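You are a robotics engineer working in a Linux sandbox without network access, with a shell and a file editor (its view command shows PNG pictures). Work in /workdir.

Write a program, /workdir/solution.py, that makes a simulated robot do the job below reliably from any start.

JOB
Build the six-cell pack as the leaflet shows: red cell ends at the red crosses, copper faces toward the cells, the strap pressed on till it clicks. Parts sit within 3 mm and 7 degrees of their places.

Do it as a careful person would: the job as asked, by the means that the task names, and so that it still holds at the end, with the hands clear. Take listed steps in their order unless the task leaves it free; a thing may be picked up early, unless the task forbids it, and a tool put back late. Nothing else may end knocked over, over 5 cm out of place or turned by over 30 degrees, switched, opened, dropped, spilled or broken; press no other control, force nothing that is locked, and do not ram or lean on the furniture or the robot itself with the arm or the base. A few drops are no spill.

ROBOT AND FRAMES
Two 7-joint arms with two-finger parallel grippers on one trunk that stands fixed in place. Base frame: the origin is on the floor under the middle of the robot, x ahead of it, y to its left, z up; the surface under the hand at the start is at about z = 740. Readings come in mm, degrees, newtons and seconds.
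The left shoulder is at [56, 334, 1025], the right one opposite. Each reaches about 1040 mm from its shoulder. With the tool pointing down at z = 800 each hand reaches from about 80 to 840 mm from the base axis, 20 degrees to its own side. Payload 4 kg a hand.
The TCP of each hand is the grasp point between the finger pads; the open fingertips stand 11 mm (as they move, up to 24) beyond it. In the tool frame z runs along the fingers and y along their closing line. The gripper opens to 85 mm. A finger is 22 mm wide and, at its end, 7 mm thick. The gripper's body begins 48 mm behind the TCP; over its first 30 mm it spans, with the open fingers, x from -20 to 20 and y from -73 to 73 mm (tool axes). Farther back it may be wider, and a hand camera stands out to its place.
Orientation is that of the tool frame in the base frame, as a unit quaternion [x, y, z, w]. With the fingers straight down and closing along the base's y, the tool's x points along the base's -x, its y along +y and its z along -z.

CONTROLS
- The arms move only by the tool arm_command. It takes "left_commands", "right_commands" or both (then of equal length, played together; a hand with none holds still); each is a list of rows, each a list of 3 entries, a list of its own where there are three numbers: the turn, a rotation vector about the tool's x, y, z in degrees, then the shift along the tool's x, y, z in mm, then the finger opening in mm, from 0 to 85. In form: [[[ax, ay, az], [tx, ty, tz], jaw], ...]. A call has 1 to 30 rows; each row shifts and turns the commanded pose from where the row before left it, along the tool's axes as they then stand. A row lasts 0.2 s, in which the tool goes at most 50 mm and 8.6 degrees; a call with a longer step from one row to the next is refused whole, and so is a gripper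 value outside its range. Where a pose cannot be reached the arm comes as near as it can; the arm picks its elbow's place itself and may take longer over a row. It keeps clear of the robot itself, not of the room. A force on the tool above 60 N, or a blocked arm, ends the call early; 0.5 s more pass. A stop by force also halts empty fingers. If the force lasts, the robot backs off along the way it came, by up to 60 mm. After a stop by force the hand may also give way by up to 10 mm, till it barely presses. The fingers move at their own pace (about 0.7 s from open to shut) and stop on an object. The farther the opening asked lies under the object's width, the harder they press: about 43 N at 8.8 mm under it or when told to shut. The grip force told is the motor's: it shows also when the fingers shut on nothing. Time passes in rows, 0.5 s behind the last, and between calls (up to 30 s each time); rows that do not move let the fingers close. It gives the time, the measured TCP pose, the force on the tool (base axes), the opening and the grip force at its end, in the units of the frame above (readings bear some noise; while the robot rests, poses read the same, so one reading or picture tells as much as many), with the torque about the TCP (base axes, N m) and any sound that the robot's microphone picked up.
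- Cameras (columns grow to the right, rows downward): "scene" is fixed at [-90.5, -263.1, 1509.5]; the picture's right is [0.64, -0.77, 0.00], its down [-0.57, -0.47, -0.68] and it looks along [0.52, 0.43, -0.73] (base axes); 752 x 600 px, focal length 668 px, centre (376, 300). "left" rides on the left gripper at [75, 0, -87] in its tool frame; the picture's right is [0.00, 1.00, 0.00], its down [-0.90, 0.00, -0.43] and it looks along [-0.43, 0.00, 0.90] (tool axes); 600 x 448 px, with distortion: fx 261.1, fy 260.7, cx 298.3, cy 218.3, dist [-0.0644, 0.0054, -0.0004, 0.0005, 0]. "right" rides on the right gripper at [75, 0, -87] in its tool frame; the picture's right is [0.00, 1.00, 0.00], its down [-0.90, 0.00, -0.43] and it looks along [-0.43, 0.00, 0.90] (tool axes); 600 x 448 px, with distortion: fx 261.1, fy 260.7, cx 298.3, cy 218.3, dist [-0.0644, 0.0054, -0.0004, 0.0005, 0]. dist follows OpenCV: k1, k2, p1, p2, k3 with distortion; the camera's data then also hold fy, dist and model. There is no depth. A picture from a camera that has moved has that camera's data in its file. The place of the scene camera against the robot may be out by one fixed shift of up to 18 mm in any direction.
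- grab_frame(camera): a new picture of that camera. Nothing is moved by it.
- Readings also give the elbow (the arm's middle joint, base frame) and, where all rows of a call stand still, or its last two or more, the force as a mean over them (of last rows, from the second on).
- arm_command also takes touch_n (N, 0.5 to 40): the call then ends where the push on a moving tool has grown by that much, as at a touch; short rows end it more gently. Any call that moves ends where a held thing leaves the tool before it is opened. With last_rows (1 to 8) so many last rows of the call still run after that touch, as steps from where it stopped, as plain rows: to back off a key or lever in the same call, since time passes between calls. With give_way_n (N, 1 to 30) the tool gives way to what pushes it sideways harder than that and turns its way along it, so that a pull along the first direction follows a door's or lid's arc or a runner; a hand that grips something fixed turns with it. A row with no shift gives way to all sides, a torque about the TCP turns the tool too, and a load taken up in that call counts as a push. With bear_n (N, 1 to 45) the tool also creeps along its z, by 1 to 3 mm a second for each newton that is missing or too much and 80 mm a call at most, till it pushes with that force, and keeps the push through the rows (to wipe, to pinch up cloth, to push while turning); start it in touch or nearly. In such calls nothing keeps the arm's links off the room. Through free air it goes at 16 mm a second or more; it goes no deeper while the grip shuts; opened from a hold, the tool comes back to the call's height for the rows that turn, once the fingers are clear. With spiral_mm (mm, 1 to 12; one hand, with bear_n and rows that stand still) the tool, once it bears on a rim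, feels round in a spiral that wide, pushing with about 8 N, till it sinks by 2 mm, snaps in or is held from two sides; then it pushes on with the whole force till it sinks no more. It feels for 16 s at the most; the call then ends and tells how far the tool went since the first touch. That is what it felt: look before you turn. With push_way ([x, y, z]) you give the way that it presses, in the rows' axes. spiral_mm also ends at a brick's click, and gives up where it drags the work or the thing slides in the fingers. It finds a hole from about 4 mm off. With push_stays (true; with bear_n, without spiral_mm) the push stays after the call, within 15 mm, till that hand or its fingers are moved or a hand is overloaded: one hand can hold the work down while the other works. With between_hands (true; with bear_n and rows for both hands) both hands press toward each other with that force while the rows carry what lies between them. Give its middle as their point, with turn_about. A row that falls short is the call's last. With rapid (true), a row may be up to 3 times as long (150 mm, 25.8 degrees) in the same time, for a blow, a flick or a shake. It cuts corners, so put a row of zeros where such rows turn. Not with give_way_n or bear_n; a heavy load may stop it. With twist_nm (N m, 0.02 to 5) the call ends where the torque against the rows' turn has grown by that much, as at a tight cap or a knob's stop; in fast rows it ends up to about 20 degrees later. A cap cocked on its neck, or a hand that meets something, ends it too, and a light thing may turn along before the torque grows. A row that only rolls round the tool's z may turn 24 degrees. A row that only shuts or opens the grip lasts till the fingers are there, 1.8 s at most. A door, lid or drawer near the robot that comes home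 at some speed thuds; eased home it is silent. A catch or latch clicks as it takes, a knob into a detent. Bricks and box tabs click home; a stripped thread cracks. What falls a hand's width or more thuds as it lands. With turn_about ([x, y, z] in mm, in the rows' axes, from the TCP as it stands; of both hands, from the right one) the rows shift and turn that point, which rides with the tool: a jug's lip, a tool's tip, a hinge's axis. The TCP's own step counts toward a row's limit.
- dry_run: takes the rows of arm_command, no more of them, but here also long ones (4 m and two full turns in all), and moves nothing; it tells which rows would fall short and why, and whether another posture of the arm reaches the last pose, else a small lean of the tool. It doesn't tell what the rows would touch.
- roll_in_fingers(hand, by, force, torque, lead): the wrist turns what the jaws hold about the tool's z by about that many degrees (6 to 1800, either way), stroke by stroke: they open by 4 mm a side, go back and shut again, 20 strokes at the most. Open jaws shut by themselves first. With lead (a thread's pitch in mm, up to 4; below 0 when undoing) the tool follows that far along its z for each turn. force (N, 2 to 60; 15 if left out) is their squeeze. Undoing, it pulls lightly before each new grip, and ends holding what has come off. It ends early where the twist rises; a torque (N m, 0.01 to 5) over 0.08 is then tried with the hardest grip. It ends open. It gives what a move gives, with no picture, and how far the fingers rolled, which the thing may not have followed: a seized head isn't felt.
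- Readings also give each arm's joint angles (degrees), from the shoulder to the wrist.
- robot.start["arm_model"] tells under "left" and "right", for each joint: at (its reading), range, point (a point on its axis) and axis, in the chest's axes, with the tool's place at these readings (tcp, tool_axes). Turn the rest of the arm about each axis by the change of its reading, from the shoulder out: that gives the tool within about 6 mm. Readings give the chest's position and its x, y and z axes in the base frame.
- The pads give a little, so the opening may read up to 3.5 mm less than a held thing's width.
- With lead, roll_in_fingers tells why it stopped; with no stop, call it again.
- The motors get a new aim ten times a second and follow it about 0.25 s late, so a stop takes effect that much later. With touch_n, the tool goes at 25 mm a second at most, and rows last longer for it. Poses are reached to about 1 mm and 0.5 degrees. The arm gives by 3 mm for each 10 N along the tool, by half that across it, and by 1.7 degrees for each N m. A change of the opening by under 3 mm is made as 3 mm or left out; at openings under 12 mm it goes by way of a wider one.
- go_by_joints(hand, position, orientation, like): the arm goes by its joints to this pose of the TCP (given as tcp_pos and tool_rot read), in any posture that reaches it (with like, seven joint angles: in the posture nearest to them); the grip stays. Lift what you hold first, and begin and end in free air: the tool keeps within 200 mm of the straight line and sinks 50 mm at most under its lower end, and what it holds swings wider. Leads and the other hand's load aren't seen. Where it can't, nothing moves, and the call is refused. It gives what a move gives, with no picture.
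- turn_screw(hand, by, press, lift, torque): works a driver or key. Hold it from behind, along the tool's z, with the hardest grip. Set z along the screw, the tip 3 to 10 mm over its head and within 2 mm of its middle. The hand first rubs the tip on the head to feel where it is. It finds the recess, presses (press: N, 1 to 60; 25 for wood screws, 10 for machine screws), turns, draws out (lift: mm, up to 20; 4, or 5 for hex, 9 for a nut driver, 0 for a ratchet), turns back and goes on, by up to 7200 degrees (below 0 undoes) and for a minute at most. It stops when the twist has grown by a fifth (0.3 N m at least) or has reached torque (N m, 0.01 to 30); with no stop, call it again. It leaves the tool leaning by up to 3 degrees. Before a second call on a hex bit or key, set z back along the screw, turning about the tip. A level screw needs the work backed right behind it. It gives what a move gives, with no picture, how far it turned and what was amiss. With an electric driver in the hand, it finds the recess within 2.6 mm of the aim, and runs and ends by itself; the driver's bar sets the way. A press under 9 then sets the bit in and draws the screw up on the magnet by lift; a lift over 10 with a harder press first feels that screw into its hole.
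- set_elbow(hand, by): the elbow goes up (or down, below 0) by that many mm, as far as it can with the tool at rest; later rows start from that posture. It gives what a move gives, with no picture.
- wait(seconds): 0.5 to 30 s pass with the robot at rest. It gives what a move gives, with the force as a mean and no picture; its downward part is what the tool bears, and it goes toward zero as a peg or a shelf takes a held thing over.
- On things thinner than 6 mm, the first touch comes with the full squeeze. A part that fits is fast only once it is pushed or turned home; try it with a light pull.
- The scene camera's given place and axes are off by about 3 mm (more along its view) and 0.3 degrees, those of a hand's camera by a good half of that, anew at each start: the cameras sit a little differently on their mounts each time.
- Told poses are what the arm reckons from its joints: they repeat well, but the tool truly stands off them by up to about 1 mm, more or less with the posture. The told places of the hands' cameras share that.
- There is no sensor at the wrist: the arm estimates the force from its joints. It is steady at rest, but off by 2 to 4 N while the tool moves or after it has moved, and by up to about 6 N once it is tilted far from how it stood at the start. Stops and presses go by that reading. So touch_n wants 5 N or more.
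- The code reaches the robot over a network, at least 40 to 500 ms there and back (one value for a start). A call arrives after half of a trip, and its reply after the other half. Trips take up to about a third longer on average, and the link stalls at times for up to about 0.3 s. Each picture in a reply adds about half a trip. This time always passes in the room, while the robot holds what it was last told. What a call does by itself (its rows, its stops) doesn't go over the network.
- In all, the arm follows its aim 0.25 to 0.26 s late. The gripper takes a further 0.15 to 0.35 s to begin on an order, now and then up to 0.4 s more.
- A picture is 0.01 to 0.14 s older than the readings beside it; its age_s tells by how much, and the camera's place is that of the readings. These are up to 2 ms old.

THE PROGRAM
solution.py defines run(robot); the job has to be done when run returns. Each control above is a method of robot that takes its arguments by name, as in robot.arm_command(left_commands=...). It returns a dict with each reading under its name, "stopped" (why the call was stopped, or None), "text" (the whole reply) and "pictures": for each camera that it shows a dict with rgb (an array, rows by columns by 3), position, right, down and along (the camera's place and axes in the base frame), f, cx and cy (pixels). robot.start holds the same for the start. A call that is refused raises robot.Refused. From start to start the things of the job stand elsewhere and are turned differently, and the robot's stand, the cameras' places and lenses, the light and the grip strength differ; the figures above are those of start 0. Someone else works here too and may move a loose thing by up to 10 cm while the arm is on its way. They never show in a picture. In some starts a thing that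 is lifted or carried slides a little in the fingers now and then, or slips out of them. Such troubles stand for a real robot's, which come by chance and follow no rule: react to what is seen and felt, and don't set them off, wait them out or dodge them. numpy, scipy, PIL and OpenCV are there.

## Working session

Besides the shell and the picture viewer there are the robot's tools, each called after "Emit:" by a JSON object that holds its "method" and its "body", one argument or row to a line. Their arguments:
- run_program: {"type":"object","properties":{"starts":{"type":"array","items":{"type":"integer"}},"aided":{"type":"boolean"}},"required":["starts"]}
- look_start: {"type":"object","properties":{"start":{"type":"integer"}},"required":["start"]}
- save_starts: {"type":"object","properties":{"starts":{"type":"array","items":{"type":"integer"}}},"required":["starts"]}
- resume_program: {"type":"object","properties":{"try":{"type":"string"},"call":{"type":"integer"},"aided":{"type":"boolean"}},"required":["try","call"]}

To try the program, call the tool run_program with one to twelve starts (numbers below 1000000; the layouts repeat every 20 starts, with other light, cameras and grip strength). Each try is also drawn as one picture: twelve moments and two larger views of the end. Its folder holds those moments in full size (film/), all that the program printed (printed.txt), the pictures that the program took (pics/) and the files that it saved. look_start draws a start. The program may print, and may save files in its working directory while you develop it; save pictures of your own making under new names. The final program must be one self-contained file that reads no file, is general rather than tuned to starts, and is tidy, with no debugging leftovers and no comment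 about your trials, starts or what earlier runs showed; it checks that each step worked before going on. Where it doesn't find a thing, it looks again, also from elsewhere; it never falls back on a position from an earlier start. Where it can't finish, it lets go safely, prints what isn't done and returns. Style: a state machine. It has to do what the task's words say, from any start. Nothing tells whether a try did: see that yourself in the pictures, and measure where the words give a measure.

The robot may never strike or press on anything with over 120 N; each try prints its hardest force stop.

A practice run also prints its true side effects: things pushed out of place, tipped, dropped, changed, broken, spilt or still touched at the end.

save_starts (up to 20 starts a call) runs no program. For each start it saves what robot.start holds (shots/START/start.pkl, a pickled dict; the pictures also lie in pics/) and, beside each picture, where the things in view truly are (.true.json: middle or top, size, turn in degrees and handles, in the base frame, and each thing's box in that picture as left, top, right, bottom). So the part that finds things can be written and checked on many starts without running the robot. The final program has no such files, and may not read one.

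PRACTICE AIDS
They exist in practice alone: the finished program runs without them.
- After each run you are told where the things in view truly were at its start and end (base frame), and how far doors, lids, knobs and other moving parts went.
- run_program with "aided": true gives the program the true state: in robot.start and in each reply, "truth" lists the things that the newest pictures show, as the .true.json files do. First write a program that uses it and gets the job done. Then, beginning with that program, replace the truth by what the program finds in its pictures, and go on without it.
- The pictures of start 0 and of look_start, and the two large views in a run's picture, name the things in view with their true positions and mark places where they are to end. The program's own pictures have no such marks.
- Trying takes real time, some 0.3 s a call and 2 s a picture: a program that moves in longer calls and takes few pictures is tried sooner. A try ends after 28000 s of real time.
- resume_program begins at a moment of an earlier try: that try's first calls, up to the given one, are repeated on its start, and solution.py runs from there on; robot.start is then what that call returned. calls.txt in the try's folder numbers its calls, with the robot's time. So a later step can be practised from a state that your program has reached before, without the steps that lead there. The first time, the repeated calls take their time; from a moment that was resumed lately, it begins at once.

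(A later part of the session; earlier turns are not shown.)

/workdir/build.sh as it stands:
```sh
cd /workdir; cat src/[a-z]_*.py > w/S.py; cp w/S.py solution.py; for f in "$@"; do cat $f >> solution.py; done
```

Emit:
{"method": "run_program", "body": {
  "starts": [1],
  "aided": true
}}

```text
start 1: the program ran to its end; ended at 941 s after 590 calls; force stops 0; side effects: none; picture: runs/010_start1/film.png
truly, at the start (base frame, mm): green cell middle [384.0, 116.0, 759.0], turned -90.0 degrees; green cell middle [384.0, 70.0, 759.0], turned -90.0 degrees; green cell middle [384.0, 24.0, 759.0], turned -90.0 degrees; green cell middle [384.0, -22.0, 759.0], turned -90.0 degrees; green cell middle [383.0, -68.0, 759.0], turned -90.0 degrees; green cell middle [383.0, -111.0, 759.0], turned -90.0 degrees; cell link middle [334.0, 221.0, 758.0], turned -66.0 degrees; cell link middle [295.0, 148.0, 758.0], turned -148.0 degrees; cell link middle [508.0, 214.0, 766.0], turned 47.0 degrees; cell link middle [495.0, 158.0, 766.0], turned 171.0 degrees; cell link middle [341.0, -231.0, 758.0], turned -50.0 degrees; red terminal middle [505.0, -242.0, 759.0], turned 4.0 degrees; black terminal middle [584.0, -102.0, 759.0], turned -20.0 degrees; cell strap middle [325.0, -10.0, 749.0], turned -90.0 degrees; aerial tube middle [486.0, 289.0, 797.0], turned -90.0 degrees; tall blue damper stay middle [550.0, 291.0, 774.0], turned -90.0 degrees
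truly, at the end (base frame, mm): green cell middle [514.0, 28.0, 756.0], turned -90.0 degrees; green cell middle [514.0, 54.0, 756.0], turned 91.0 degrees; green cell middle [515.0, -79.0, 756.0], turned -89.0 degrees; green cell middle [515.0, -25.0, 756.0], turned -89.0 degrees; green cell middle [515.0, -52.0, 756.0], turned 91.0 degrees; green cell middle [514.0, 1.0, 756.0], turned 91.0 degrees; cell link middle [487.0, -39.0, 763.0], turned -89.0 degrees; cell link middle [542.0, -12.0, 763.0], turned 91.0 degrees; cell link middle [541.0, 42.0, 763.0], turned 91.0 degrees; cell link middle [542.0, -65.0, 763.0], turned 90.0 degrees; cell link middle [486.0, 14.0, 763.0], turned -89.0 degrees; red terminal middle [486.0, 54.0, 764.0], turned -89.0 degrees; black terminal middle [487.0, -80.0, 764.0], turned -89.0 degrees; cell strap middle [514.0, -12.0, 778.0], turned 91.0 degrees; white lamp lens middle [358.0, -551.0, 746.0], turned -90.0 degrees; yellow lamp lens middle [358.0, -479.0, 746.0], turned -90.0 degrees
1 of 14: cell seated
2 of 14: cell seated
3 of 14: cell seated
4 of 14: cell seated
5 of 14: cell seated
6 of 14: cell seated
7 of 14: link seated
8 of 14: link seated
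9 of 14: link seated
10 of 14: link seated
11 of 14: link seated
insert: the black terminal is not seen in the hand
13 of 14: red terminal seated
14 of 14: strap seated
the pack is built
[ 940.8 c57] end pictures 95 troubles 1 moves 14
```

```bash
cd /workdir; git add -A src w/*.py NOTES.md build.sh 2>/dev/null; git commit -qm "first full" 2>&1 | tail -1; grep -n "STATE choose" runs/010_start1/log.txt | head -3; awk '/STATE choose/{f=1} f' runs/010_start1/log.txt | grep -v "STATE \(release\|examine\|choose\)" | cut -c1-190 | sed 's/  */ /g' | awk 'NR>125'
```

```text
bash: line 59: git: command not found
60:[ 164.4] STATE choose
87:[ 211.8] STATE choose
114:[ 250.0] STATE choose
[ 374.0] truth [('cell cradle', [512.0, -10.0, 759.0], -90.0), ('green cell', [384.0, 24.0, 759.0], -90.0)]
[ 374.0] fit cell 2 0.95 115 at [383.1 23.08 758.7 ] d [ 0.13 0.8 -0.02] [ 0.48 5.04 -1.88]
[ 374.0] sense 1.39
[ 374.0] fit cell 2 0.93 111 at [383.12 23.06 758.68] d [ 0.02 -0.02 -0.02] [ 0.11 -0.04 -0.01]
[ 374.0] STATE grasp
[ 380.0] feel off [ 0.28 -0.21 -0.19] rot [ 0.16 -0.16 0.41] F [ 1.6 -1.4 0.9] w 58.1
[ 384.4] STATE insert
[ 387.4] view 49 right [511.9 -78.8 807.5] yaw -90 q7 50
[ 387.4] truth [('cell cradle', [512.0, -10.0, 759.0], -90.0), ('green cell', [511.0, -78.0, 791.0], -89.0)]
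[ 387.4] fit cell 1 1.00 40 at [511.88 -78.67 790.19] d [-0. -0.29 0. ] [-0. -0.07 -1.04]
[ 387.4] fit cradle 1 0.99 118 at [512.15 -10.92 759. ] d [ 0.04 -0.12 -0.01] [-0.01 0. 0.1 ]
[ 389.9] feel off [-0.6 0.14 0.09] rot [-0.08 -0.21 0.02] F [ 0.7 -2. -0.3] w 44.0
[ 391.1] feel off [ 0.3 -0.16 -0.01] rot [-0.17 0.68 -0.06] F [ 1.4 -1. 0.6] w 44.0
[ 391.1] stopped: stopped in row 12 (right hand): the force on the tool changed by as much as was asked; the commanded pose now [] w 44.0 F [0.4, -1.3, 0.9]
[ 395.4] feel off [0.4 0.24 3.89] rot [-0.08 -0.21 -0.06] F [ 0.3 -1.3 0.7] w 44.0
[ 400.4] STATE verify
[ 402.7] view 50 right [512.9 -78.3 834.2] yaw -88 q7 52
[ 402.7] truth [('cell cradle', [512.0, -10.0, 759.0], -90.0), ('green cell', [512.0, -77.0, 756.0], -89.0)]
[ 402.7] fit cradle 1 0.91 150 at [512.18 -10.24 759. ] d [ 0.03 0.68 -0. ] [-0.01 -0. -0.04]
[ 402.7] fit cell 1 0.81 29 at [512.28 -77.41 756.52] d [-0.03 -0.17 0. ] [0. 0.24 1.09]
[ 402.7] sense 0.76
[ 402.7] move link [293.66 146.72 757.64] tilt 0 right grip 0 cost 0 seat 6
[ 409.7] view 51 right [362.7 168.4 875.4] yaw -238 q7 -104
[ 409.7] truth [('cell link', [295.0, 148.0, 758.0], -148.0)]
[ 412.4] view 52 right [286. 160.1 849.7] yaw -238 q7 -109
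[ 412.4] truth [('cell link', [295.0, 148.0, 758.0], -148.0)]
[ 412.4] fit link 2 1.00 150 at [295.01 147.26 758.72] d [1.35 0.54 1.07] [-0.09 0.09 -0.24]
[ 412.4] sense 1.01
[ 412.4] fit link 2 0.99 149 at [295.07 147.21 758.9 ] d [ 0.07 -0.05 0.18] [-0.07 -0.05 0. ]
[ 412.4] STATE grasp
[ 417.4] feel off [ 0.26 0.64 -0.45] rot [ 0.15 -0.21 0.02] F [ 0. -1.1 -0.2] w 34.8
[ 421.3] STATE insert
[ 429.8] view 53 right [541.5 -10.2 835.3] yaw -0 q7 123
[ 429.8] truth [('cell cradle', [512.0, -10.0, 759.0], -90.0), ('cell link', [540.0, -10.0, 804.0], 90.0)]
[ 429.8] fit link 1 0.93 52 at [540.49 -10.27 803.89] d [ 0.4 -0.14 -0.02] [-0.02 0.25 -0.03]
[ 429.8] fit cradle 1 0.94 360 at [512.65 -10.82 759.07] d [ 0.47 -0.58 0.07] [-0. -0. 0.07]
[ 429.8] sense 2.10
[ 433.3] feel off [ 0.11 0.6 -0.32] rot [-0.24 -0.33 0.24] F [-1. -1.5 -0.4] w 20.0
[ 434.4] feel off [-0.29 -0.6 0.38] rot [ 0.11 0.13 -0.22] F [-0.2 -1.3 -0.7] w 20.0
[ 437.2] feel off [0.21 0.3 3.08] rot [-0.12 0.01 -0.33] F [-1.1 -3.5 5.7] w 20.0
[ 442.6] STATE verify
[ 445.4] view 54 right [541.4 -9.8 851.4] yaw 0 q7 124
[ 445.4] truth [('cell cradle', [512.0, -10.0, 759.0], -90.0), ('cell link', [540.0, -10.0, 763.0], 90.0)]
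[ 445.4] fit cradle 1 0.95 345 at [512.73 -10.79 760.59] d [0.08 0.03 0.02] [-0. -0. -0.15]
[ 445.4] fit link 1 0.94 46 at [540.2 -10.58 763.02] d [-0.44 0.19 -0.01] [-0.13 0.05 0.13]
[ 445.4] sense 0.03
[ 445.4] move link [506.81 212.14 766. ] tilt 1 left grip 0 cost 10 seat 7
[ 463.1] view 55 left [540.6 277.1 882.7] yaw -43 q7 -128
[ 463.1] truth [('cell link', [508.0, 214.0, 766.0], 47.0)]
[ 465.8] view 56 left [518.2 202.2 858. ] yaw -43 q7 -135
[ 465.8] truth [('cell link', [508.0, 214.0, 766.0], 47.0)]
[ 465.8] fit link 2 0.92 139 at [506.11 212.88 765.64] d [-0.71 0.75 -0.37] [ 1.15 0.16 -0.27]
[ 465.8] sense 1.05
[ 465.8] fit link 2 0.91 138 at [506.15 212.89 765.53] d [ 0.04 0.01 -0.1 ] [ 0.07 0.13 -0.09]
[ 465.8] STATE grasp
[ 471.1] feel off [ 0.22 -0.21 -0.55] rot [ 0.06 -0.15 -0.08] F [-1.1 1.2 0.7] w 35.5
[ 475.1] STATE insert
[ 488.8] view 57 left [541.5 43.3 834.9] yaw 0 q7 138
[ 488.8] truth [('cell cradle', [512.0, -10.0, 759.0], -90.0), ('cell link', [541.0, 43.0, 804.0], 90.0)]
[ 488.8] fit link 1 0.93 51 at [539.31 43.09 803.9 ] d [-0.73 -0.27 -0.01] [-0.03 -0.05 -0.24]
[ 488.8] fit cradle 1 0.95 353 at [510.57 -11.03 760.37] d [-2.16 -0.24 -0.22] [0.02 0. 0.01]
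[ 488.8] sense 2.15
[ 492.5] feel off [-0.75 -0.35 -0.22] rot [-0.26 -0.22 -0.06] F [ 0. -0.1 0. ] w 20.0
[ 493.7] feel off [ 0.35 0.15 -0.02] rot [ 0.08 0.12 -0.06] F [-1.2 -0.7 1.2] w 20.0
[ 493.7] stopped: stopped in row 8 (left hand): the force on the tool changed by as much as was asked; the commanded pose now li [] w 20.0 F [0.4, -0.3, -0.8]
[ 496.9] feel off [-0.05 -0.15 11.18] rot [ 0.08 0.24 -0.06] F [ 0.4 -0.4 -1.1] w 20.0
[ 499.2] view 58 left [540.9 43.1 807.9] yaw 0 q7 137
[ 499.2] truth [('cell cradle', [512.0, -10.0, 759.0], -90.0), ('cell link', [540.0, 43.0, 777.0], 90.0)]
[ 499.2] fit link 1 0.53 16 at [537.69 42.79 778.28] d [-1.02 -0.1 -0.03] [-0.01 -0.08 -0.05]
[ 499.2] fit link 1 0.87 26 at [539.84 42.65 775. ] d [ 1.13 -0.24 -3.31] [-0.13 0.74 -0.22]
[ 499.2] fit link 1 0.83 24 at [539.44 42.64 775.61] d [ 3.71 -0.23 -3.47] [ -0.09 -11.1 -0.27]
[ 499.2] fit link 1 0.84 26 at [540.28 42.65 774.35] d [-1.52 -0.24 -3.84] [-0.17 12.38 -0.33]
[ 499.2] fit link 1 0.41 11 at [532.92 42.65 778.63] d [ 0.8 -0.21 -2.39] [-0.01 -0.23 -0.19]
[ 499.2] fit link 1 0.38 8 at [545.41 42.91 778.81] d [-0.4 -0. -0.21] [-0.01 -0.55 0.04]
[ 499.2] fit link 1 0.87 27 at [540.81 42.74 773.51] d [ 2.11 -0.16 0.19] [-0.11 0.9 -0.07]
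[ 499.2] fit link 1 0.87 27 at [540.49 42.72 773.98] d [ 4.78 -0.16 -0.1 ] [ -0.06 -10.76 -0.08]
[ 499.2] fit link 1 0.84 27 at [541.24 42.76 772.9 ] d [-0.53 -0.15 -0.29] [-0.11 12.48 -0.23]
[ 499.2] fit link 1 0.40 10 at [536.23 42.54 774.76] d [ 4.13 -0.32 -1.27] [-0.06 -3.43 -0.17]
[ 499.2] fit link 1 0.38 8 at [547.4 42.93 774.98] d [1.61 0. 0.95] [-0.02 2.31 0.05]
[ 499.2] fit link 1 0.88 28 at [542.11 42.9 771.57] d [ 3.43 -0.01 3.25] [-0.09 1.17 0.27]
[ 499.2] fit link 1 0.81 25 at [541.87 42.91 771.87] d [6.19 0.02 2.8 ] [ -0. -10.27 0.11]
[ 499.2] fit link 1 0.79 26 at [542.35 42.88 771.21] d [ 0.6 -0.03 3.01] [-0.16 12.89 0.29]
[ 499.2] fit link 1 0.46 11 at [539.41 42.66 770.82] d [ 7.33 -0.21 -0.2 ] [-0.08 -4.35 -0.07]
[ 499.2] fit link 1 0.36 17 at [542.98 43.03 772.18] d [-2.79 0.1 3.15] [-0.02 22.86 0.31]
[ 499.2] fit cradle 1 0.88 298 at [510.95 -11.2 760.33] d [ 0.38 -0.17 -0.03] [ 0.02 -0. 0.14]
[ 499.2] sense 2.12
[ 499.2] stopped: stopped in row 8 (left hand): the force on the tool changed by as much as was asked; the commanded pose now li [] w 20.0 F [0.2, -0.3, -0.6]
[ 503.3] feel off [ 0.87 -0.21 9.4 ] rot [-0.07 0.06 -0.43] F [ 0.3 -0.4 -0.5] w 20.0
[ 504.5] stopped: stopped in row 7 (left hand): the force on the tool changed by as much as was asked; the commanded pose now li [] w 20.0 F [0.7, -0.8, 1.1]
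[ 507.7] feel off [ 0.17 -0.21 9.4 ] rot [-0.07 0.17 0.03] F [ 0.4 -0.9 0.9] w 20.0
[ 509.9] view 59 left [540.1 43. 808. ] yaw 1 q7 136
[ 509.9] truth [('cell cradle', [512.0, -10.0, 759.0], -90.0), ('cell link', [540.0, 43.0, 777.0], 91.0)]
[ 509.9] fit link 1 0.86 24 at [539.46 42.54 775.09] d [ 0.02 0. -0. ] [-0.01 -0.08 0.03]
[ 509.9] fit cradle 1 0.86 289 at [510.75 -11.23 760.34] d [-0.2 -0.02 0.01] [ 0. 0. -0.11]
[ 509.9] sense 2.10
[ 513.2] feel off [ 0.33 -0.12 3.59] rot [ 0.26 -0.37 0.16] F [2.6 0.8 4.5] w 20.0
[ 519.2] STATE verify
[ 522.0] view 60 left [537.9 43.3 853. ] yaw 1 q7 136
[ 522.0] truth [('cell cradle', [512.0, -10.0, 759.0], -90.0), ('cell link', [539.0, 43.0, 763.0], 90.0)]
[ 522.0] fit cradle 1 0.88 308 at [510.47 -11.22 760.2 ] d [-0.28 0. -0.14] [ 0.02 -0. 0.15]
[ 522.0] fit link 1 0.95 38 at [537.38 42.27 762.67] d [-0.77 -0.21 -0.01] [-0.18 0.1 -0.01]
[ 522.0] sense 0.01
[ 522.0] move link [493.97 157.48 765.42] tilt 1 left grip 0 cost 7 seat 8
[ 527.2] view 61 left [559.9 128.1 882.1] yaw 82 q7 76
[ 527.2] truth [('cell link', [495.0, 158.0, 766.0], 172.0)]
[ 530.0] view 62 left [496. 173.6 857.6] yaw 81 q7 78
[ 530.0] truth [('cell link', [495.0, 158.0, 766.0], 172.0)]
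[ 530.0] fit link 2 0.95 143 at [493.22 156.93 765.27] d [-0.75 -0.55 -0.16] [ 0.17 0.28 -0.22]
[ 530.0] sense 0.97
[ 530.0] fit link 2 0.96 144 at [493.2 156.96 765.18] d [-0.01 0.03 -0.09] [-0.05 -0.05 0.06]
[ 530.0] STATE grasp
[ 535.3] feel off [-0.35 0.15 -0.05] rot [-0.16 0.01 -0.07] F [ 0.3 0.6 -0.5] w 34.8
[ 539.0] STATE insert
[ 544.2] view 63 left [540.1 -64.6 836.8] yaw 0 q7 130
[ 544.2] truth [('cell cradle', [512.0, -10.0, 759.0], -90.0), ('cell link', [540.0, -65.0, 805.0], 91.0)]
[ 544.2] fit link 1 0.82 46 at [537.66 -65.01 804.99] d [-1.43 -0.34 -0.02] [-0.03 -0.1 -0.22]
[ 544.2] fit cradle 1 0.92 319 at [510.41 -11.32 760.02] d [-0.06 -0.1 -0.19] [-0.03 -0. -0.2 ]
[ 544.2] sense 2.14
[ 547.8] feel off [ 0.17 -0.7 0.25] rot [ 0.18 -0.11 0.08] F [ 0.3 -0.7 2. ] w 20.0
[ 549.0] feel off [-0.03 -0. -0.05] rot [ 0.18 -0.11 0.08] F [ 1.6 -1. 0. ] w 20.0
[ 549.0] stopped: stopped in row 7 (left hand): the force on the tool changed by as much as was asked; the commanded pose now li [] w 20.0 F [0.3, 1.1, 0.0]
[ 552.1] feel off [-0.33 -0.1 11.85] rot [ 0.06 -0.11 0.08] F [ 0.4 1.4 -0.4] w 20.0
[ 554.4] view 64 left [540.6 -65.1 808.8] yaw 0 q7 130
[ 554.4] truth [('cell cradle', [512.0, -11.0, 759.0], -90.0), ('cell link', [540.0, -65.0, 777.0], 90.0)]
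[ 554.4] fit link 1 0.80 24 at [537.82 -65.42 777.72] d [-0.46 0.02 -0.01] [-0. 0.03 0.02]
[ 554.4] fit cradle 1 0.90 283 at [510.35 -11.19 760.02] d [-0.06 0.13 0.01] [0.01 0.01 0.19]
[ 554.4] sense 2.15
[ 555.9] feel off [0.51 0.99 0.19] rot [-0.06 -0.08 -0.09] F [-1.1 -0.6 -0.8] w 20.0
[ 555.9] stopped: stopped in row 6 (left hand): the force on the tool changed by as much as was asked; the commanded pose now li [] w 20.0 F [-0.3, -1.1, 0.5]
[ 558.8] feel off [-0.79 0.49 12.59] rot [-0.06 -0.08 -0.09] F [-0.4 -1.4 0.1] w 20.0
[ 561.0] feel off [-0.09 0.88 -0.21] rot [-0.06 -0.08 -0.09] F [ 1.4 -1.1 0.7] w 20.0
[ 561.0] stopped: stopped in row 6 (left hand): the force on the tool changed by as much as was asked; the commanded pose now li [] w 20.0 F [-0.3, 0.0, -0.5]
[ 563.9] feel off [ 0.21 0.38 14.39] rot [-0.06 0.26 0.25] F [ 0.1 -0.7 -0.6] w 20.0
[ 566.2] view 65 left [542.6 -64.4 810.7] yaw 1 q7 130
[ 566.2] truth [('cell cradle', [512.0, -11.0, 759.0], -90.0), ('cell link', [542.0, -64.0, 779.0], 91.0)]
[ 566.2] fit link 1 0.91 43 at [539.68 -64.75 779.63] d [ 0.04 -0.01 -0.01] [-0. 0.01 0.15]
[ 566.2] fit cradle 1 0.90 285 at [510.24 -11.22 759.92] d [-0.11 -0.03 -0.11] [-0.02 0. -0.23]
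[ 566.2] sense 2.17
[ 567.7] feel off [-0.42 -0.17 0.07] rot [-0.04 0.16 0.18] F [ 2.4 -0.4 0.3] w 20.0
[ 567.7] stopped: stopped in row 6 (left hand): the force on the tool changed by as much as was asked; the commanded pose now li [] w 20.0 F [1.8, -0.5, 0.3]
[ 570.7] feel off [-0.32 -0.27 12.27] rot [-0.04 0.27 0.18] F [ 1.5 -0.3 0.5] w 20.0
[ 572.9] feel off [-0.32 -0.27 -0.13] rot [ 0.3 -0.07 -0.39] F [ 1.3 -0.4 -1.2] w 20.0
[ 572.9] stopped: stopped in row 6 (left hand): the force on the tool changed by as much as was asked; the commanded pose now li [] w 20.0 F [0.7, 0.4, 0.1]
[ 575.7] feel off [-0.02 -0.27 12.77] rot [ 0.3 -0.19 -0.39] F [0.9 0. 0. ] w 20.0
[ 577.8] feel off [-0.32 0.43 -0.53] rot [-0.04 0.27 0.18] F [ 1.3 0. -0.4] w 20.0
[ 577.8] stopped: stopped in row 6 (left hand): the force on the tool changed by as much as was asked; the commanded pose now li [] w 20.0 F [0.9, 0.0, 1.1]
[ 580.8] feel off [-0.32 0.63 12.27] rot [-0.27 -0.19 0.29] F [ 1.2 -0.2 1.1] w 20.0
[ 583.1] view 66 left [541.2 -65.4 808.3] yaw 0 q7 129
[ 583.1] truth [('cell cradle', [512.0, -11.0, 759.0], -90.0), ('cell link', [541.0, -65.0, 776.0], 90.0)]
[ 583.1] fit link 1 0.80 28 at [538.66 -65.79 777.2 ] d [ 0.14 0. -0.01] [-0. -0.03 0.05]
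[ 583.1] fit cradle 1 0.93 291 at [510.9 -11.3 759.92] d [ 0.66 -0.08 0. ] [-0. -0. -0.14]
[ 583.1] sense 2.16
[ 584.5] feel off [-0.02 0.79 0.26] rot [-0.16 -0.21 -0.2 ] F [0.3 1.2 0. ] w 20.0
[ 584.5] stopped: stopped in row 5 (left hand): the force on the tool changed by as much as was asked; the commanded pose now li [] w 20.0 F [0.4, 0.6, 0.4]
[ 587.3] feel off [-0.22 0.59 14.36] rot [-0.16 0.25 -0.2 ] F [ 0.7 -0.8 -0.4] w 20.0
[ 589.5] feel off [-0.32 0.28 0.45] rot [-0.16 0.25 -0.2 ] F [ 0.5 -0.9 0.6] w 20.0
[ 589.5] stopped: stopped in row 6 (left hand): the force on the tool changed by as much as was asked; the commanded pose now li [] w 20.0 F [1.3, -0.1, 0.7]
[ 592.4] feel off [-0.22 -0.42 13.75] rot [ 0.3 -0.21 0.37] F [ 1.4 -0.3 0.5] w 20.0
[ 594.6] feel off [0.58 0.09 0.46] rot [-0.27 0.25 -0.09] F [-0.7 -0.1 -0.5] w 20.0
[ 594.6] stopped: stopped in row 6 (left hand): the force on the tool changed by as much as was asked; the commanded pose now li [] w 20.0 F [0.0, 0.8, -0.2]
[ 597.5] feel off [ 0.38 -0.21 14.16] rot [-0.16 0.13 -0.2 ] F [-0.1 0.6 -0.5] w 20.0
[ 599.8] view 67 left [542.7 -63.6 810.5] yaw -0 q7 130
[ 599.8] truth [('cell cradle', [512.0, -11.0, 759.0], -90.0), ('cell link', [542.0, -64.0, 779.0], 90.0)]
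[ 599.8] fit link 1 0.89 42 at [539.79 -63.96 779.4 ] d [-0.25 0. -0.01] [0. 0.07 0. ]
[ 599.8] fit cradle 1 0.92 294 at [510.43 -11.3 759.82] d [-0.46 0. -0.09] [-0.01 0. 0.2 ]
[ 599.8] sense 2.16
[ 601.2] feel off [-0.25 -0.23 0.43] rot [ 0.2 -0.25 0.18] F [ 0.4 -0.3 -1.4] w 20.0
[ 601.2] stopped: stopped in row 6 (left hand): the force on the tool changed by as much as was asked; the commanded pose now li [] w 20.0 F [-0.4, 0.2, -0.7]
[ 604.0] feel off [-0.35 -0.33 13.03] rot [ 0.09 -0.25 0.06] F [-0.5 0.2 -0.8] w 20.0
[ 606.2] feel off [-0.35 -0.63 -0.07] rot [-0.37 0.09 0.06] F [-0.3 -0.2 -0.8] w 20.0
[ 606.2] stopped: stopped in row 5 (left hand): the force on the tool changed by as much as was asked; the commanded pose now li [] w 20.0 F [0.4, -0.1, 0.5]
[ 609.0] feel off [-0.95 0.27 12.63] rot [-0.37 0.09 0.18] F [ 0.5 -0.1 0.2] w 20.0
[ 611.2] feel off [ 0.45 0.37 -0.47] rot [0.32 0.2 0.18] F [ 1.1 -0.1 -0.4] w 20.0
[ 611.2] stopped: stopped in row 10 (left hand): the force on the tool changed by as much as was asked; the commanded pose now l [] w 20.0 F [0.6, 0.7, 0.4]
[ 615.1] feel off [-0.05 0.07 4.43] rot [-0.02 -0.14 -0.39] F [0.7 0.9 0.4] w 20.0
[ 620.0] STATE verify
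[ 622.8] view 68 left [540.6 -63.3 854.8] yaw -0 q7 130
[ 622.8] truth [('cell cradle', [512.0, -11.0, 759.0], -90.0), ('cell link', [540.0, -64.0, 763.0], 90.0)]
[ 622.8] fit cradle 1 0.93 302 at [510.78 -11.13 759.79] d [ 0.34 0.17 -0.03] [-0. -0. 0.13]
[ 622.8] fit link 1 0.92 35 at [538.49 -64.36 762.23] d [-0.37 0.28 -0. ] [-0.06 0.19 -0.31]
[ 622.8] sense 0.06
[ 622.8] move link [ 340.01 -231.81 758.71] tilt 2 left grip 1 cost 6 seat 9
[ 627.4] view 69 left [ 279. -190.1 875.9] yaw 40 q7 67
[ 627.4] truth [('cell link', [341.0, -231.0, 758.0], -50.0)]
[ 630.2] view 70 left [ 350.3 -222.1 850. ] yaw 39 q7 73
< truncated lines 191-224 >
... 0.19 0.25] F [0. 0.4 2.9] w 20.0
[ 674.0] STATE verify
[ 676.8] view 74 left [481.7 16.4 853. ] yaw 1 q7 127
[ 676.8] truth [('cell cradle', [512.0, -11.0, 759.0], -90.0), ('cell link', [484.0, 16.0, 763.0], -90.0)]
[ 676.8] fit cradle 1 0.71 122 at [511. -11.71 759.83] d [-0.42 -0.33 -0.06] [ 0.01 0. -0.03]
[ 676.8] fit link 1 0.83 40 at [482.47 14.98 762.38] d [-0.53 -0. -0.01] [-0.13 -0.03 0.11]
[ 676.8] sense 0.44
[ 676.8] move link [332.75 219.57 757.27] tilt 1 right grip 1 cost 13 seat 10
[ 700.4] view 75 right [343.3 146.9 873.6] yaw 24 q7 120
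[ 700.4] truth [('cell link', [334.0, 221.0, 758.0], -66.0)]
[ 703.1] view 76 right [344.9 225.7 848.5] yaw 24 q7 122
[ 703.1] truth [('cell link', [334.0, 221.0, 758.0], -66.0)]
[ 703.1] fit link 2 0.99 150 at [333.96 220.56 757.74] d [1.21 0.99 0.47] [0.35 0.41 0.37]
[ 703.1] sense 0.34
[ 703.1] fit link 2 0.99 150 at [333.91 220.54 757.87] d [-0.05 -0.03 0.13] [-0.09 -0.02 -0.09]
[ 703.1] STATE grasp
[ 708.6] feel off [ 0.1 -0.23 -0.65] rot [ 0.14 -0.09 0.15] F [ 0.4 -1.5 -0.6] w 35.5
[ 712.5] STATE insert
[ 717.1] view 77 right [482.8 -39. 835.8] yaw 0 q7 121
[ 717.1] truth [('cell cradle', [512.0, -11.0, 759.0], -90.0), ('cell link', [484.0, -39.0, 805.0], -90.0)]
[ 717.1] fit link 1 0.86 42 at [484.17 -39.05 804.5 ] d [0.57 0. 0.01] [ 0.01 -0.05 -0.04]
[ 717.1] fit cradle 1 0.76 129 at [513.45 -10.87 759.99] d [2.46 0.84 0.17] [0.01 0. 0.22]
[ 717.1] sense 0.26
[ 720.6] feel off [ 0.2 -0.2 0.65] rot [ 0.23 -0.28 -0.14] F [-0.7 -0.6 -0.2] w 20.0
[ 721.9] feel off [ 0.5 -0.1 0.05] rot [-0.12 0.18 0.32] F [ 0.8 -0.9 0.6] w 20.0
[ 721.9] stopped: stopped in row 6 (right hand): the force on the tool changed by as much as was asked; the commanded pose now l [] w 20.0 F [0.6, -0.9, 0.2]
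[ 724.6] feel off [ 0. 0.2 13.05] rot [-0.34 -0.05 -0.02] F [ 0.3 -1.4 -0.3] w 20.0
[ 726.9] view 78 right [484.3 -37.7 809.4] yaw 0 q7 120
[ 726.9] truth [('cell cradle', [512.0, -11.0, 759.0], -90.0), ('cell link', [485.0, -38.0, 778.0], -90.0)]
[ 726.9] fit link 1 0.93 43 at [485.74 -37.89 777.67] d [-0.05 -0.01 0.01] [-0.01 0.05 0.09]
[ 726.9] fit cradle 1 0.77 120 at [513.68 -10.26 760.14] d [0.22 0.61 0.14] [ 0.01 0. -0.06]
[ 726.9] sense 0.37
[ 728.1] feel off [-0.22 -0.64 0.67] rot [ 0.1 -0.35 0.13] F [ 0.7 -2.1 0.6] w 20.0
[ 728.1] stopped: stopped in row 6 (right hand): the force on the tool changed by as much as was asked; the commanded pose now l [] w 20.0 F [0.8, -2.5, 1.7]
[ 731.0] feel off [-0.02 -0.34 12.47] rot [ 0.1 -0.23 0.01] F [ 0.9 -2.3 0.8] w 20.0
[ 733.4] feel off [-0.12 -0.15 0.37] rot [ 0.1 -0.23 0.01] F [ 0.9 -2.7 0. ] w 20.0
[ 733.4] stopped: stopped in row 6 (right hand): the force on the tool changed by as much as was asked; the commanded pose now l [] w 20.0 F [0.5, -2.4, 1.0]
[ 736.2] feel off [-0.32 -0.35 12.37] rot [-0.25 0.23 0.01] F [ 0.4 -2.5 0.6] w 20.0
[ 738.5] view 79 right [485.2 -37.3 809.9] yaw 0 q7 120
[ 738.5] truth [('cell cradle', [513.0, -11.0, 759.0], -90.0), ('cell link', [486.0, -38.0, 779.0], -90.0)]
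[ 738.5] fit link 1 0.93 43 at [486.61 -37.5 778.17] d [ 0.09 -0.07 0.01] [-0.01 -0.04 -0.03]
[ 738.5] fit cradle 1 0.83 130 at [514.13 -10.62 760.37] d [ 0.45 -0.36 0.24] [0.02 0.01 0.08]
[ 738.5] sense 0.34
[ 740.0] feel off [-0.55 0.01 0.04] rot [ 0.42 0.18 -0.09] F [ 2.2 -0.5 0.6] w 20.0
[ 740.0] stopped: stopped in row 11 (right hand): the force on the tool changed by as much as was asked; the commanded pose now [] w 20.0 F [1.4, -1.8, 2.2]
[ 744.1] feel off [0.35 0.41 2.54] rot [ 0.19 -0.28 -0.09] F [ 1.7 -1.9 2. ] w 20.0
[ 749.1] STATE verify
[ 751.9] view 80 right [484.6 -37.2 854.4] yaw 0 q7 122
[ 751.9] truth [('cell cradle', [513.0, -11.0, 759.0], -90.0), ('cell link', [485.0, -37.0, 763.0], -90.0)]
[ 751.9] fit cradle 1 0.51 90 at [513.61 -10.89 760.4 ] d [-0.52 -0.27 0.03] [-0. 0. 0.02]
[ 751.9] fit link 1 0.77 30 at [485.4 -37.79 762.95] d [-0.54 0.14 -0.01] [ 0.13 0.07 -0.04]
[ 751.9] sense 0.45
[ 751.9] move black terminal [ 583.25 -103.63 759.17] tilt 0 right grip 1 cost 3 seat 11
[ 762.8] view 81 right [510.7 -98.7 876.2] yaw 69 q7 -115
[ 762.8] truth [('cell cradle', [513.0, -11.0, 759.0], -90.0), ('black terminal', [584.0, -102.0, 759.0], -20.0)]
[ 765.5] view 82 right [587.8 -91.3 850.1] yaw 69 q7 -115
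[ 765.5] truth [('cell cradle', [513.0, -11.0, 759.0], -90.0), ('black terminal', [584.0, -102.0, 759.0], -20.0)]
[ 765.5] fit black terminal 2 0.90 97 at [ 583.99 -103.28 759.79] d [0.74 0.35 0.62] [ 0.27 -0.06 1.1 ]
[ 765.5] sense 0.66
[ 765.5] fit black terminal 2 0.91 99 at [ 583.94 -103.31 760.06] d [-0.05 -0.03 0.27] [-0.12 0.26 0.4 ]
[ 765.5] STATE grasp
[ 770.6] feel off [ 0.48 0.26 -0.52] rot [0.09 0.07 0.18] F [-0.2 -0.6 1.2] w 28.9
[ 774.5] STATE insert
[ 785.5] view 83 right [485.3 -78.7 836.6] yaw 1 q7 124
[ 785.5] truth [('cell cradle', [513.0, -11.0, 759.0], -90.0), ('black terminal', [486.0, -78.0, 806.0], -90.0)]
[ 785.5] fit black terminal 1 0.10 2 at [488.69 -78.6 805.82] d [2.94 0.03 0.02] [-0. 0.08 0.02]
[ 785.5] fit black terminal 1 0.09 2 at [487.61 -78.62 806.92] d [1.86 0.02 1.12] [-0.04 1.78 0.09]
[ 785.5] fit black terminal 1 0.03 1 at [483.2 -78.53 808.4 ] d [0.75 0.14 2.36] [ 0.09 3.69 -0.18]
[ 785.5] fit black terminal 1 0.27 3 at [490.85 -78.59 807.37] d [1.82 0.02 1.12] [-0.03 2.15 0.05]
[ 785.5] fit black terminal 1 0.38 15 at [476.74 -78.56 808.73] d [-1.54 0.15 1.31] [ 0.11 1.96 -0.31]
[ 785.5] fit black terminal 1 0.33 4 at [494.71 -78.55 808.86] d [1.59 0.01 0.99] [-0.03 2.22 0.04]
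[ 785.5] fit black terminal 1 0.09 2 at [489.87 -78.59 803.49] d [4.12 0.04 2.69] [-0.05 3.92 0.07]
[ 785.5] fit black terminal 1 0.37 14 at [477.31 -78.46 801.74] d [-5.14 0.2 0.7 ] [ 0.11 3.81 -0.21]
[ 785.5] fit black terminal 1 0.29 4 at [492.94 -78.56 803.88] d [3.92 0.03 2.64] [-0.06 4.65 0.07]
[ 785.5] fit black terminal 1 0.36 15 at [478.2 -78.44 805.17] d [-0.07 0.26 2.75] [ 0.14 1.17 -0.39]
[ 785.5] fit black terminal 1 0.33 4 at [496.65 -78.52 805.3 ] d [3.55 0.03 2.43] [-0.06 5.08 0.05]
[ 785.5] fit black terminal 1 0.22 10 at [477.3 -78.41 795.47] d [-8.44 0.2 -0.32] [ 0.08 4.41 -0.11]
[ 785.5] fit black terminal 1 0.25 10 at [478.83 -78.44 797.19] d [-3.61 0.2 1.14] [ 0.11 1.99 -0.19]
[ 785.5] fit black terminal 1 0.19 10 at [476.28 -78.44 793.25] d [-12.73 0.14 -3. ] [-0.01 9.25 0.02]
[ 785.5] fit black terminal 1 0.23 10 at [480. -78.42 800.53] d [1.74 0.27 3.11] [ 0.15 0.22 -0.39]
[ 785.5] fit black terminal 1 0.00 0 at [493.09 -78.54 797.88] d [ 0. -0. -0.] [0. 0. 0.]
[ 785.5] TROUBLE insert the black terminal is not seen in the hand
[ 785.5] STATE recover
[ 787.6] stopped: stopped in row 13 (right hand): the force on the tool changed by as much as was asked; the commanded pose now [] w 14.1 F [-0.8, -1.5, 1.3]
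[ 791.8] feel off [ 0.1 0.1 117.8] rot [0. 0. 0.] F [-0.7 -1.6 0.8] w 14.1
[ 798.4] STATE search
[ 801.0] view 84 right [ 476.1 -163.6 909.5] yaw 0 q7 134
[ 801.0] truth [('cell cradle', [513.0, -11.0, 759.0], -90.0)]
[ 804.3] view 85 right [475.7 6.6 911.1] yaw 0 q7 120
[ 804.3] truth [('cell cradle', [513.0, -11.0, 759.0], -90.0)]
[ 807.1] view 86 right [416.4 -78.5 908.9] yaw 0 q7 120
[ 807.1] truth [('cell cradle', [513.0, -11.0, 759.0], -90.0)]
[ 807.1] fit cradle 3 0.58 330 at [513.53 -11.07 760.45] d [-0.08 -0.18 0.05] [-0.03 -0. -0.11]
[ 807.1] fit black terminal 3 0.56 55 at [485.89 -78.72 763.63] d [-0.18 -0.47 -0.38] [ 0.25 -0.42 0.57]
[ 807.1] sense 0.48
[ 807.1] move red terminal [ 504.06 -242.72 759.24] tilt 1 right grip 1 cost 0 seat 12
[ 817.9] view 87 right [ 437. -271.8 875.9] yaw -264 q7 -78
[ 817.9] truth [('red terminal', [505.0, -242.0, 759.0], 4.0)]
[ 820.6] view 88 right [ 502.3 -228.6 849.5] yaw -264 q7 -81
[ 820.6] truth [('red terminal', [505.0, -242.0, 759.0], 4.0)]
[ 820.6] fit red terminal 2 0.93 104 at [ 504.94 -242.65 759.29] d [0.88 0.07 0.05] [ 0.47 -0.43 -3.79]
[ 820.6] sense 0.45
[ 820.6] fit red terminal 2 0.92 103 at [ 504.95 -242.59 759.34] d [0.01 0.06 0.05] [-0.28 0.18 0.25]
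[ 820.6] STATE grasp
[ 826.0] feel off [ 0.31 0.39 -0.62] rot [0.24 0.09 0. ] F [ 0. -1.5 1.2] w 29.2
[ 830.1] STATE insert
[ 842.5] view 89 right [484.2 56. 836.4] yaw 0 q7 130
[ 842.5] truth [('cell cradle', [513.0, -11.0, 759.0], -90.0), ('red terminal', [485.0, 56.0, 806.0], -91.0)]
[ 842.5] fit red terminal 1 0.58 15 at [485.15 55.8 805.91] d [ 0.44 -0.14 0.01] [-0.03 0.13 0.09]
[ 842.5] fit red terminal 1 0.47 14 at [483.99 55.78 805.71] d [-0.73 -0.16 -0.19] [-0.21 17.74 -0.25]
[ 842.5] fit red terminal 1 0.34 11 at [482.71 55.85 806.89] d [ 1.22 -0.07 0.75] [-0.09 9.64 -0.26]
[ 842.5] fit red terminal 1 0.64 16 at [485.74 55.71 805.13] d [-2.19 -0.25 -1.2 ] [-0.33 16.59 -0.07]
[ 842.5] fit red terminal 1 0.34 11 at [482. 55.87 807.7 ] d [ 4.61 -0.03 0.2 ] [-0.03 -2.72 -0.15]
[ 842.5] fit red terminal 1 0.25 3 at [492.22 55.99 808.09] d [0.28 0. 0.16] [-0.02 0.39 0.07]
[ 842.5] fit red terminal 1 0.40 14 at [483.09 55.69 797.82] d [-1.64 -0.24 -3.08] [-0.01 6.01 0.11]
[ 842.5] fit red terminal 1 0.37 13 at [482.52 55.72 798.72] d [ 1.01 -0.19 -2.42] [ 0.06 -4.99 0.26]
[ 842.5] fit red terminal 1 0.66 19 at [485.46 55.72 800.36] d [-2.48 -0.23 -0.97] [-0.25 7.24 0.03]
[ 842.5] fit red terminal 1 0.29 9 at [484.18 55.84 802.27] d [ 6.78 -0.05 -0.23] [ 0.05 -4.43 0.13]
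[ 842.5] fit red terminal 1 0.23 3 at [491.35 55.97 802.62] d [-0.61 -0. -0.31] [-0. -0.82 0.05]
[ 842.5] fit red terminal 1 0.32 12 at [483.76 55.66 793.31] d [-0.99 -0.26 -2.59] [0.01 0.89 0.13]
[ 842.5] fit red terminal 1 0.37 13 at [484.3 55.68 795.4 ] d [ 2.77 -0.22 -0.74] [ 0.06 -4.55 0.26]
[ 842.5] fit red terminal 1 0.60 18 at [486.55 55.75 797.24] d [-1.42 -0.2 0.9 ] [-0.23 4.8 -0.01]
[ 842.5] fit red terminal 1 0.31 10 at [485.59 55.73 798.22] d [ 8.17 -0.15 0.72] [ 0.01 -7.66 0.39]
[ 842.5] fit red terminal 1 0.15 2 at [493.45 55.98 798.76] d [1.47 0.01 0.83] [-0.02 2.01 0.02]
[ 842.5] fit cradle 1 0.70 111 at [513.65 -11.03 761.54] d [0.12 0.04 0.1 ] [-0.02 -0.01 0.14]
[ 842.5] sense 1.39
[ 846.5] feel off [ 0.61 0.4 -0.64] rot [ 0.23 0.11 -0.17] F [-0.9 -0.9 0.3] w 14.1
[ 847.7] feel off [-0.09 0.1 0.16] rot [-0.25 -0.35 0.27] F [-1.1 -0.3 0.4] w 14.1
[ 850.5] feel off [-0.59 -0.2 2.56] rot [-0. 0.46 -0.18] F [-2. -1.6 6.1] w 14.1
[ 856.0] STATE verify
[ 858.8] view 90 right [480.8 55.3 852.2] yaw 0 q7 127
[ 858.8] truth [('cell cradle', [513.0, -11.0, 759.0], -90.0), ('red terminal', [485.0, 56.0, 764.0], -90.0)]
[ 858.8] fit cradle 1 0.61 108 at [513.8 -11.44 761.64] d [ 0.15 -0.4 0.1 ] [-0.02 -0. -0.07]
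[ 858.8] fit red terminal 1 0.51 22 at [485.02 55.38 764.17] d [-0.37 0.03 -0. ] [ 0.22 0.02 -0.96]
[ 858.8] sense 0.60
[ 858.8] move strap [323.49 -11.1 749.94] tilt 9 left grip 0 cost 8 seat 13
[ 877.5] view 91 left [340.3 58.7 853.8] yaw -180 q7 -62
[ 877.5] truth [('cell cradle', [513.0, -11.0, 759.0], -90.0), ('cell strap', [325.0, -10.0, 749.0], -90.0)]
[ 880.3] view 92 left [305.6 -10.6 828.3] yaw -180 q7 -73
[ 880.3] truth [('cell cradle', [513.0, -11.0, 759.0], -90.0), ('cell strap', [325.0, -10.0, 749.0], -90.0)]
[ 880.3] fit strap 2 1.00 357 at [323.41 -10.8 750.45] d [-0.08 0.3 0.51] [ 0.66 2.78 -0.08]
[ 880.3] sense 0.00
[ 880.3] fit strap 2 1.00 357 at [323.47 -10.75 750.43] d [ 0.07 0.05 -0.02] [-0.05 0.67 0.04]
[ 880.3] STATE grasp
[ 885.8] feel off [-0.28 -0.4 0.35] rot [ 0.07 0.19 -0.03] F [0.8 1. 1.8] w 67.3
[ 890.2] STATE insert
[ 900.2] view 93 left [513.2 -12.4 817.4] yaw 0 q7 132
[ 900.2] truth [('cell cradle', [513.0, -11.0, 759.0], -90.0), ('cell strap', [511.0, -13.0, 798.0], 90.0)]
[ 900.2] fit strap 1 0.86 128 at [509.81 -12.56 798.3 ] d [-2.96 -0.16 -0.1 ] [-0.21 -0.83 -0.2 ]
[ 900.2] fit strap 1 0.99 167 at [508.77 -12.49 798.41] d [-4. -0.09 -0. ] [-0.3 -8.75 -0.27]
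[ 900.2] fit strap 1 0.99 167 at [508.78 -12.5 798.41] d [-3.17 -0.09 -0.15] [ -0.23 -20.66 -0.23]
[ 900.2] fit strap 1 0.99 168 at [508.77 -12.49 798.4 ] d [-4.84 -0.09 -0.03] [-0.37 3.17 -0.31]
[ 900.2] fit strap 1 0.99 167 at [508.79 -12.5 798.42] d [-2.15 -0.08 -0.6 ] [ -0.14 -36.53 -0.18]
[ 900.2] fit strap 1 0.03 5 at [520.5 -12.32 799.44] d [5.82 0.07 0.71] [ 0.25 0.52 -0.57]
[ 900.2] fit strap 1 0.99 168 at [508.8 -12.49 798.36] d [-3.93 -0.09 4.96] [-0.3 -8.75 -0.27]
[ 900.2] fit strap 1 0.99 167 at [508.81 -12.5 798.37] d [-3.1 -0.09 4.81] [ -0.23 -20.65 -0.23]
[ 900.2] fit strap 1 0.99 168 at [508.79 -12.49 798.36] d [-4.77 -0.09 4.93] [-0.37 3.16 -0.31]
[ 900.2] fit strap 1 0.99 167 at [508.82 -12.5 798.38] d [-2.08 -0.08 4.36] [ -0.14 -36.52 -0.18]
[ 900.2] fit strap 1 0.96 221 at [506.97 -12.48 796.76] d [-7.67 -0.1 3.03] [-0.3 -0.05 -0.26]
[ 900.2] fit strap 1 0.62 91 at [518.28 -12.43 783.27] d [ 5.59 -0.02 -5.13] [-0.32 -1.58 -0.32]
[ 900.2] fit strap 1 0.99 168 at [508.84 -12.5 798.32] d [-3.03 -0.09 9.76] [ -0.23 -20.66 -0.23]
[ 900.2] fit strap 1 0.82 187 at [515.2 -12.37 784.11] d [ 1.67 0.03 -4.33] [ 0.1 -13.5 -0.06]
[ 900.2] fit strap 1 0.55 84 at [510.31 -12.48 796.38] d [-0.54 -0.06 7.36] [-0.13 -9.75 -0.25]
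[ 900.2] fit strap 1 0.77 176 at [515.47 -12.41 783.34] d [ 0.87 -0.02 -5.4 ] [-0.18 0.56 -0.18]
[ 900.2] fit cradle 1 0.42 57 at [513.19 -11.71 761.57] d [-0.61 -0.27 -0.08] [-0. -0. -1.14]
[ 903.4] feel off [ 0.06 -0.59 0.21] rot [ 0.28 -0.2 -0.17] F [ 1.2 -0.1 -0.1] w 52.2
[ 903.4] stopped: stopped in row 6 (left hand): the force on the tool changed by as much as was asked; the commanded pose now li [] w 52.2 F [-0.3, 0.0, 0.7]
[ 906.3] feel off [ 0.26 -0.39 13.41] rot [ 0.16 -0.2 -0.28] F [-0.5 0. 0.4] w 52.2
[ 908.6] view 94 left [520.4 -12.1 811.4] yaw -1 q7 138
[ 908.6] truth [('cell cradle', [513.0, -11.0, 759.0], -90.0), ('cell strap', [516.0, -12.0, 792.0], 89.0)]
[ 908.6] fit strap 1 0.98 166 at [513.54 -11.91 793.2 ] d [ 0.29 -0.04 -0.05] [-0.06 -0.08 0.14]
[ 908.6] fit cradle 1 0.77 219 at [511.58 -11.67 761.53] d [-1.61 0.04 -0.03] [ 0. -0.01 1.11]
[ 910.0] feel off [ 0.54 -0.26 0.7 ] rot [-0.12 -0.17 0.27] F [ 1.2 -1.5 -0.2] w 52.2
[ 910.0] stopped: stopped in row 10 (left hand): the force on the tool changed by as much as was asked; the commanded pose now l [] w 52.2 F [1.3, 1.5, 0.6]
[ 913.7] feel off [ 0.14 -0.16 7.7 ] rot [-0.25 -0.05 0.05] F [-0.3 0. -0.2] w 52.2
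[ 914.9] stopped: stopped in row 7 (left hand): the force on the tool changed by as much as was asked; the commanded pose now li [] w 52.2 F [-1.3, 1.6, 1.1]
[ 918.0] feel off [-0.56 -0.37 7.41] rot [ 0.1 -0.16 0.13] F [-1.7 0.8 1.5] w 52.2
[ 918.0] STATE press
[ 918.0] stopped: None ['heard: snap'] w 52.2 F [-1.8, 3.5, 19.4]
[ 926.9] STATE verify
[ 929.2] view 95 left [516.7 -11.6 848.5] yaw 0 q7 137
[ 929.2] truth [('cell cradle', [514.0, -12.0, 759.0], -89.0), ('cell strap', [514.0, -12.0, 778.0], 91.0)]
[ 929.2] fit cradle 1 0.76 227 at [512.43 -12.77 763.44] d [ 0.84 -1.1 -0.09] [ 0. -0. 0.28]
[ 929.2] fit strap 1 0.83 139 at [512.99 -12.53 777.56] d [0.53 0.23 0.11] [-0.23 -0.01 -0.23]
[ 929.2] sense 0.00
[ 929.2] STATE finish
```

```bash
cd /workdir/w && python rv.py 10 63 64 77 83 89 93; grep -n "grab_frame" ../runs/010_start1/calls.txt | sed -n '63p;77p;83p'
```

```text
333:333 544.3 s grab_frame
457:457 717.2 s grab_frame
502:502 785.6 s grab_frame
```

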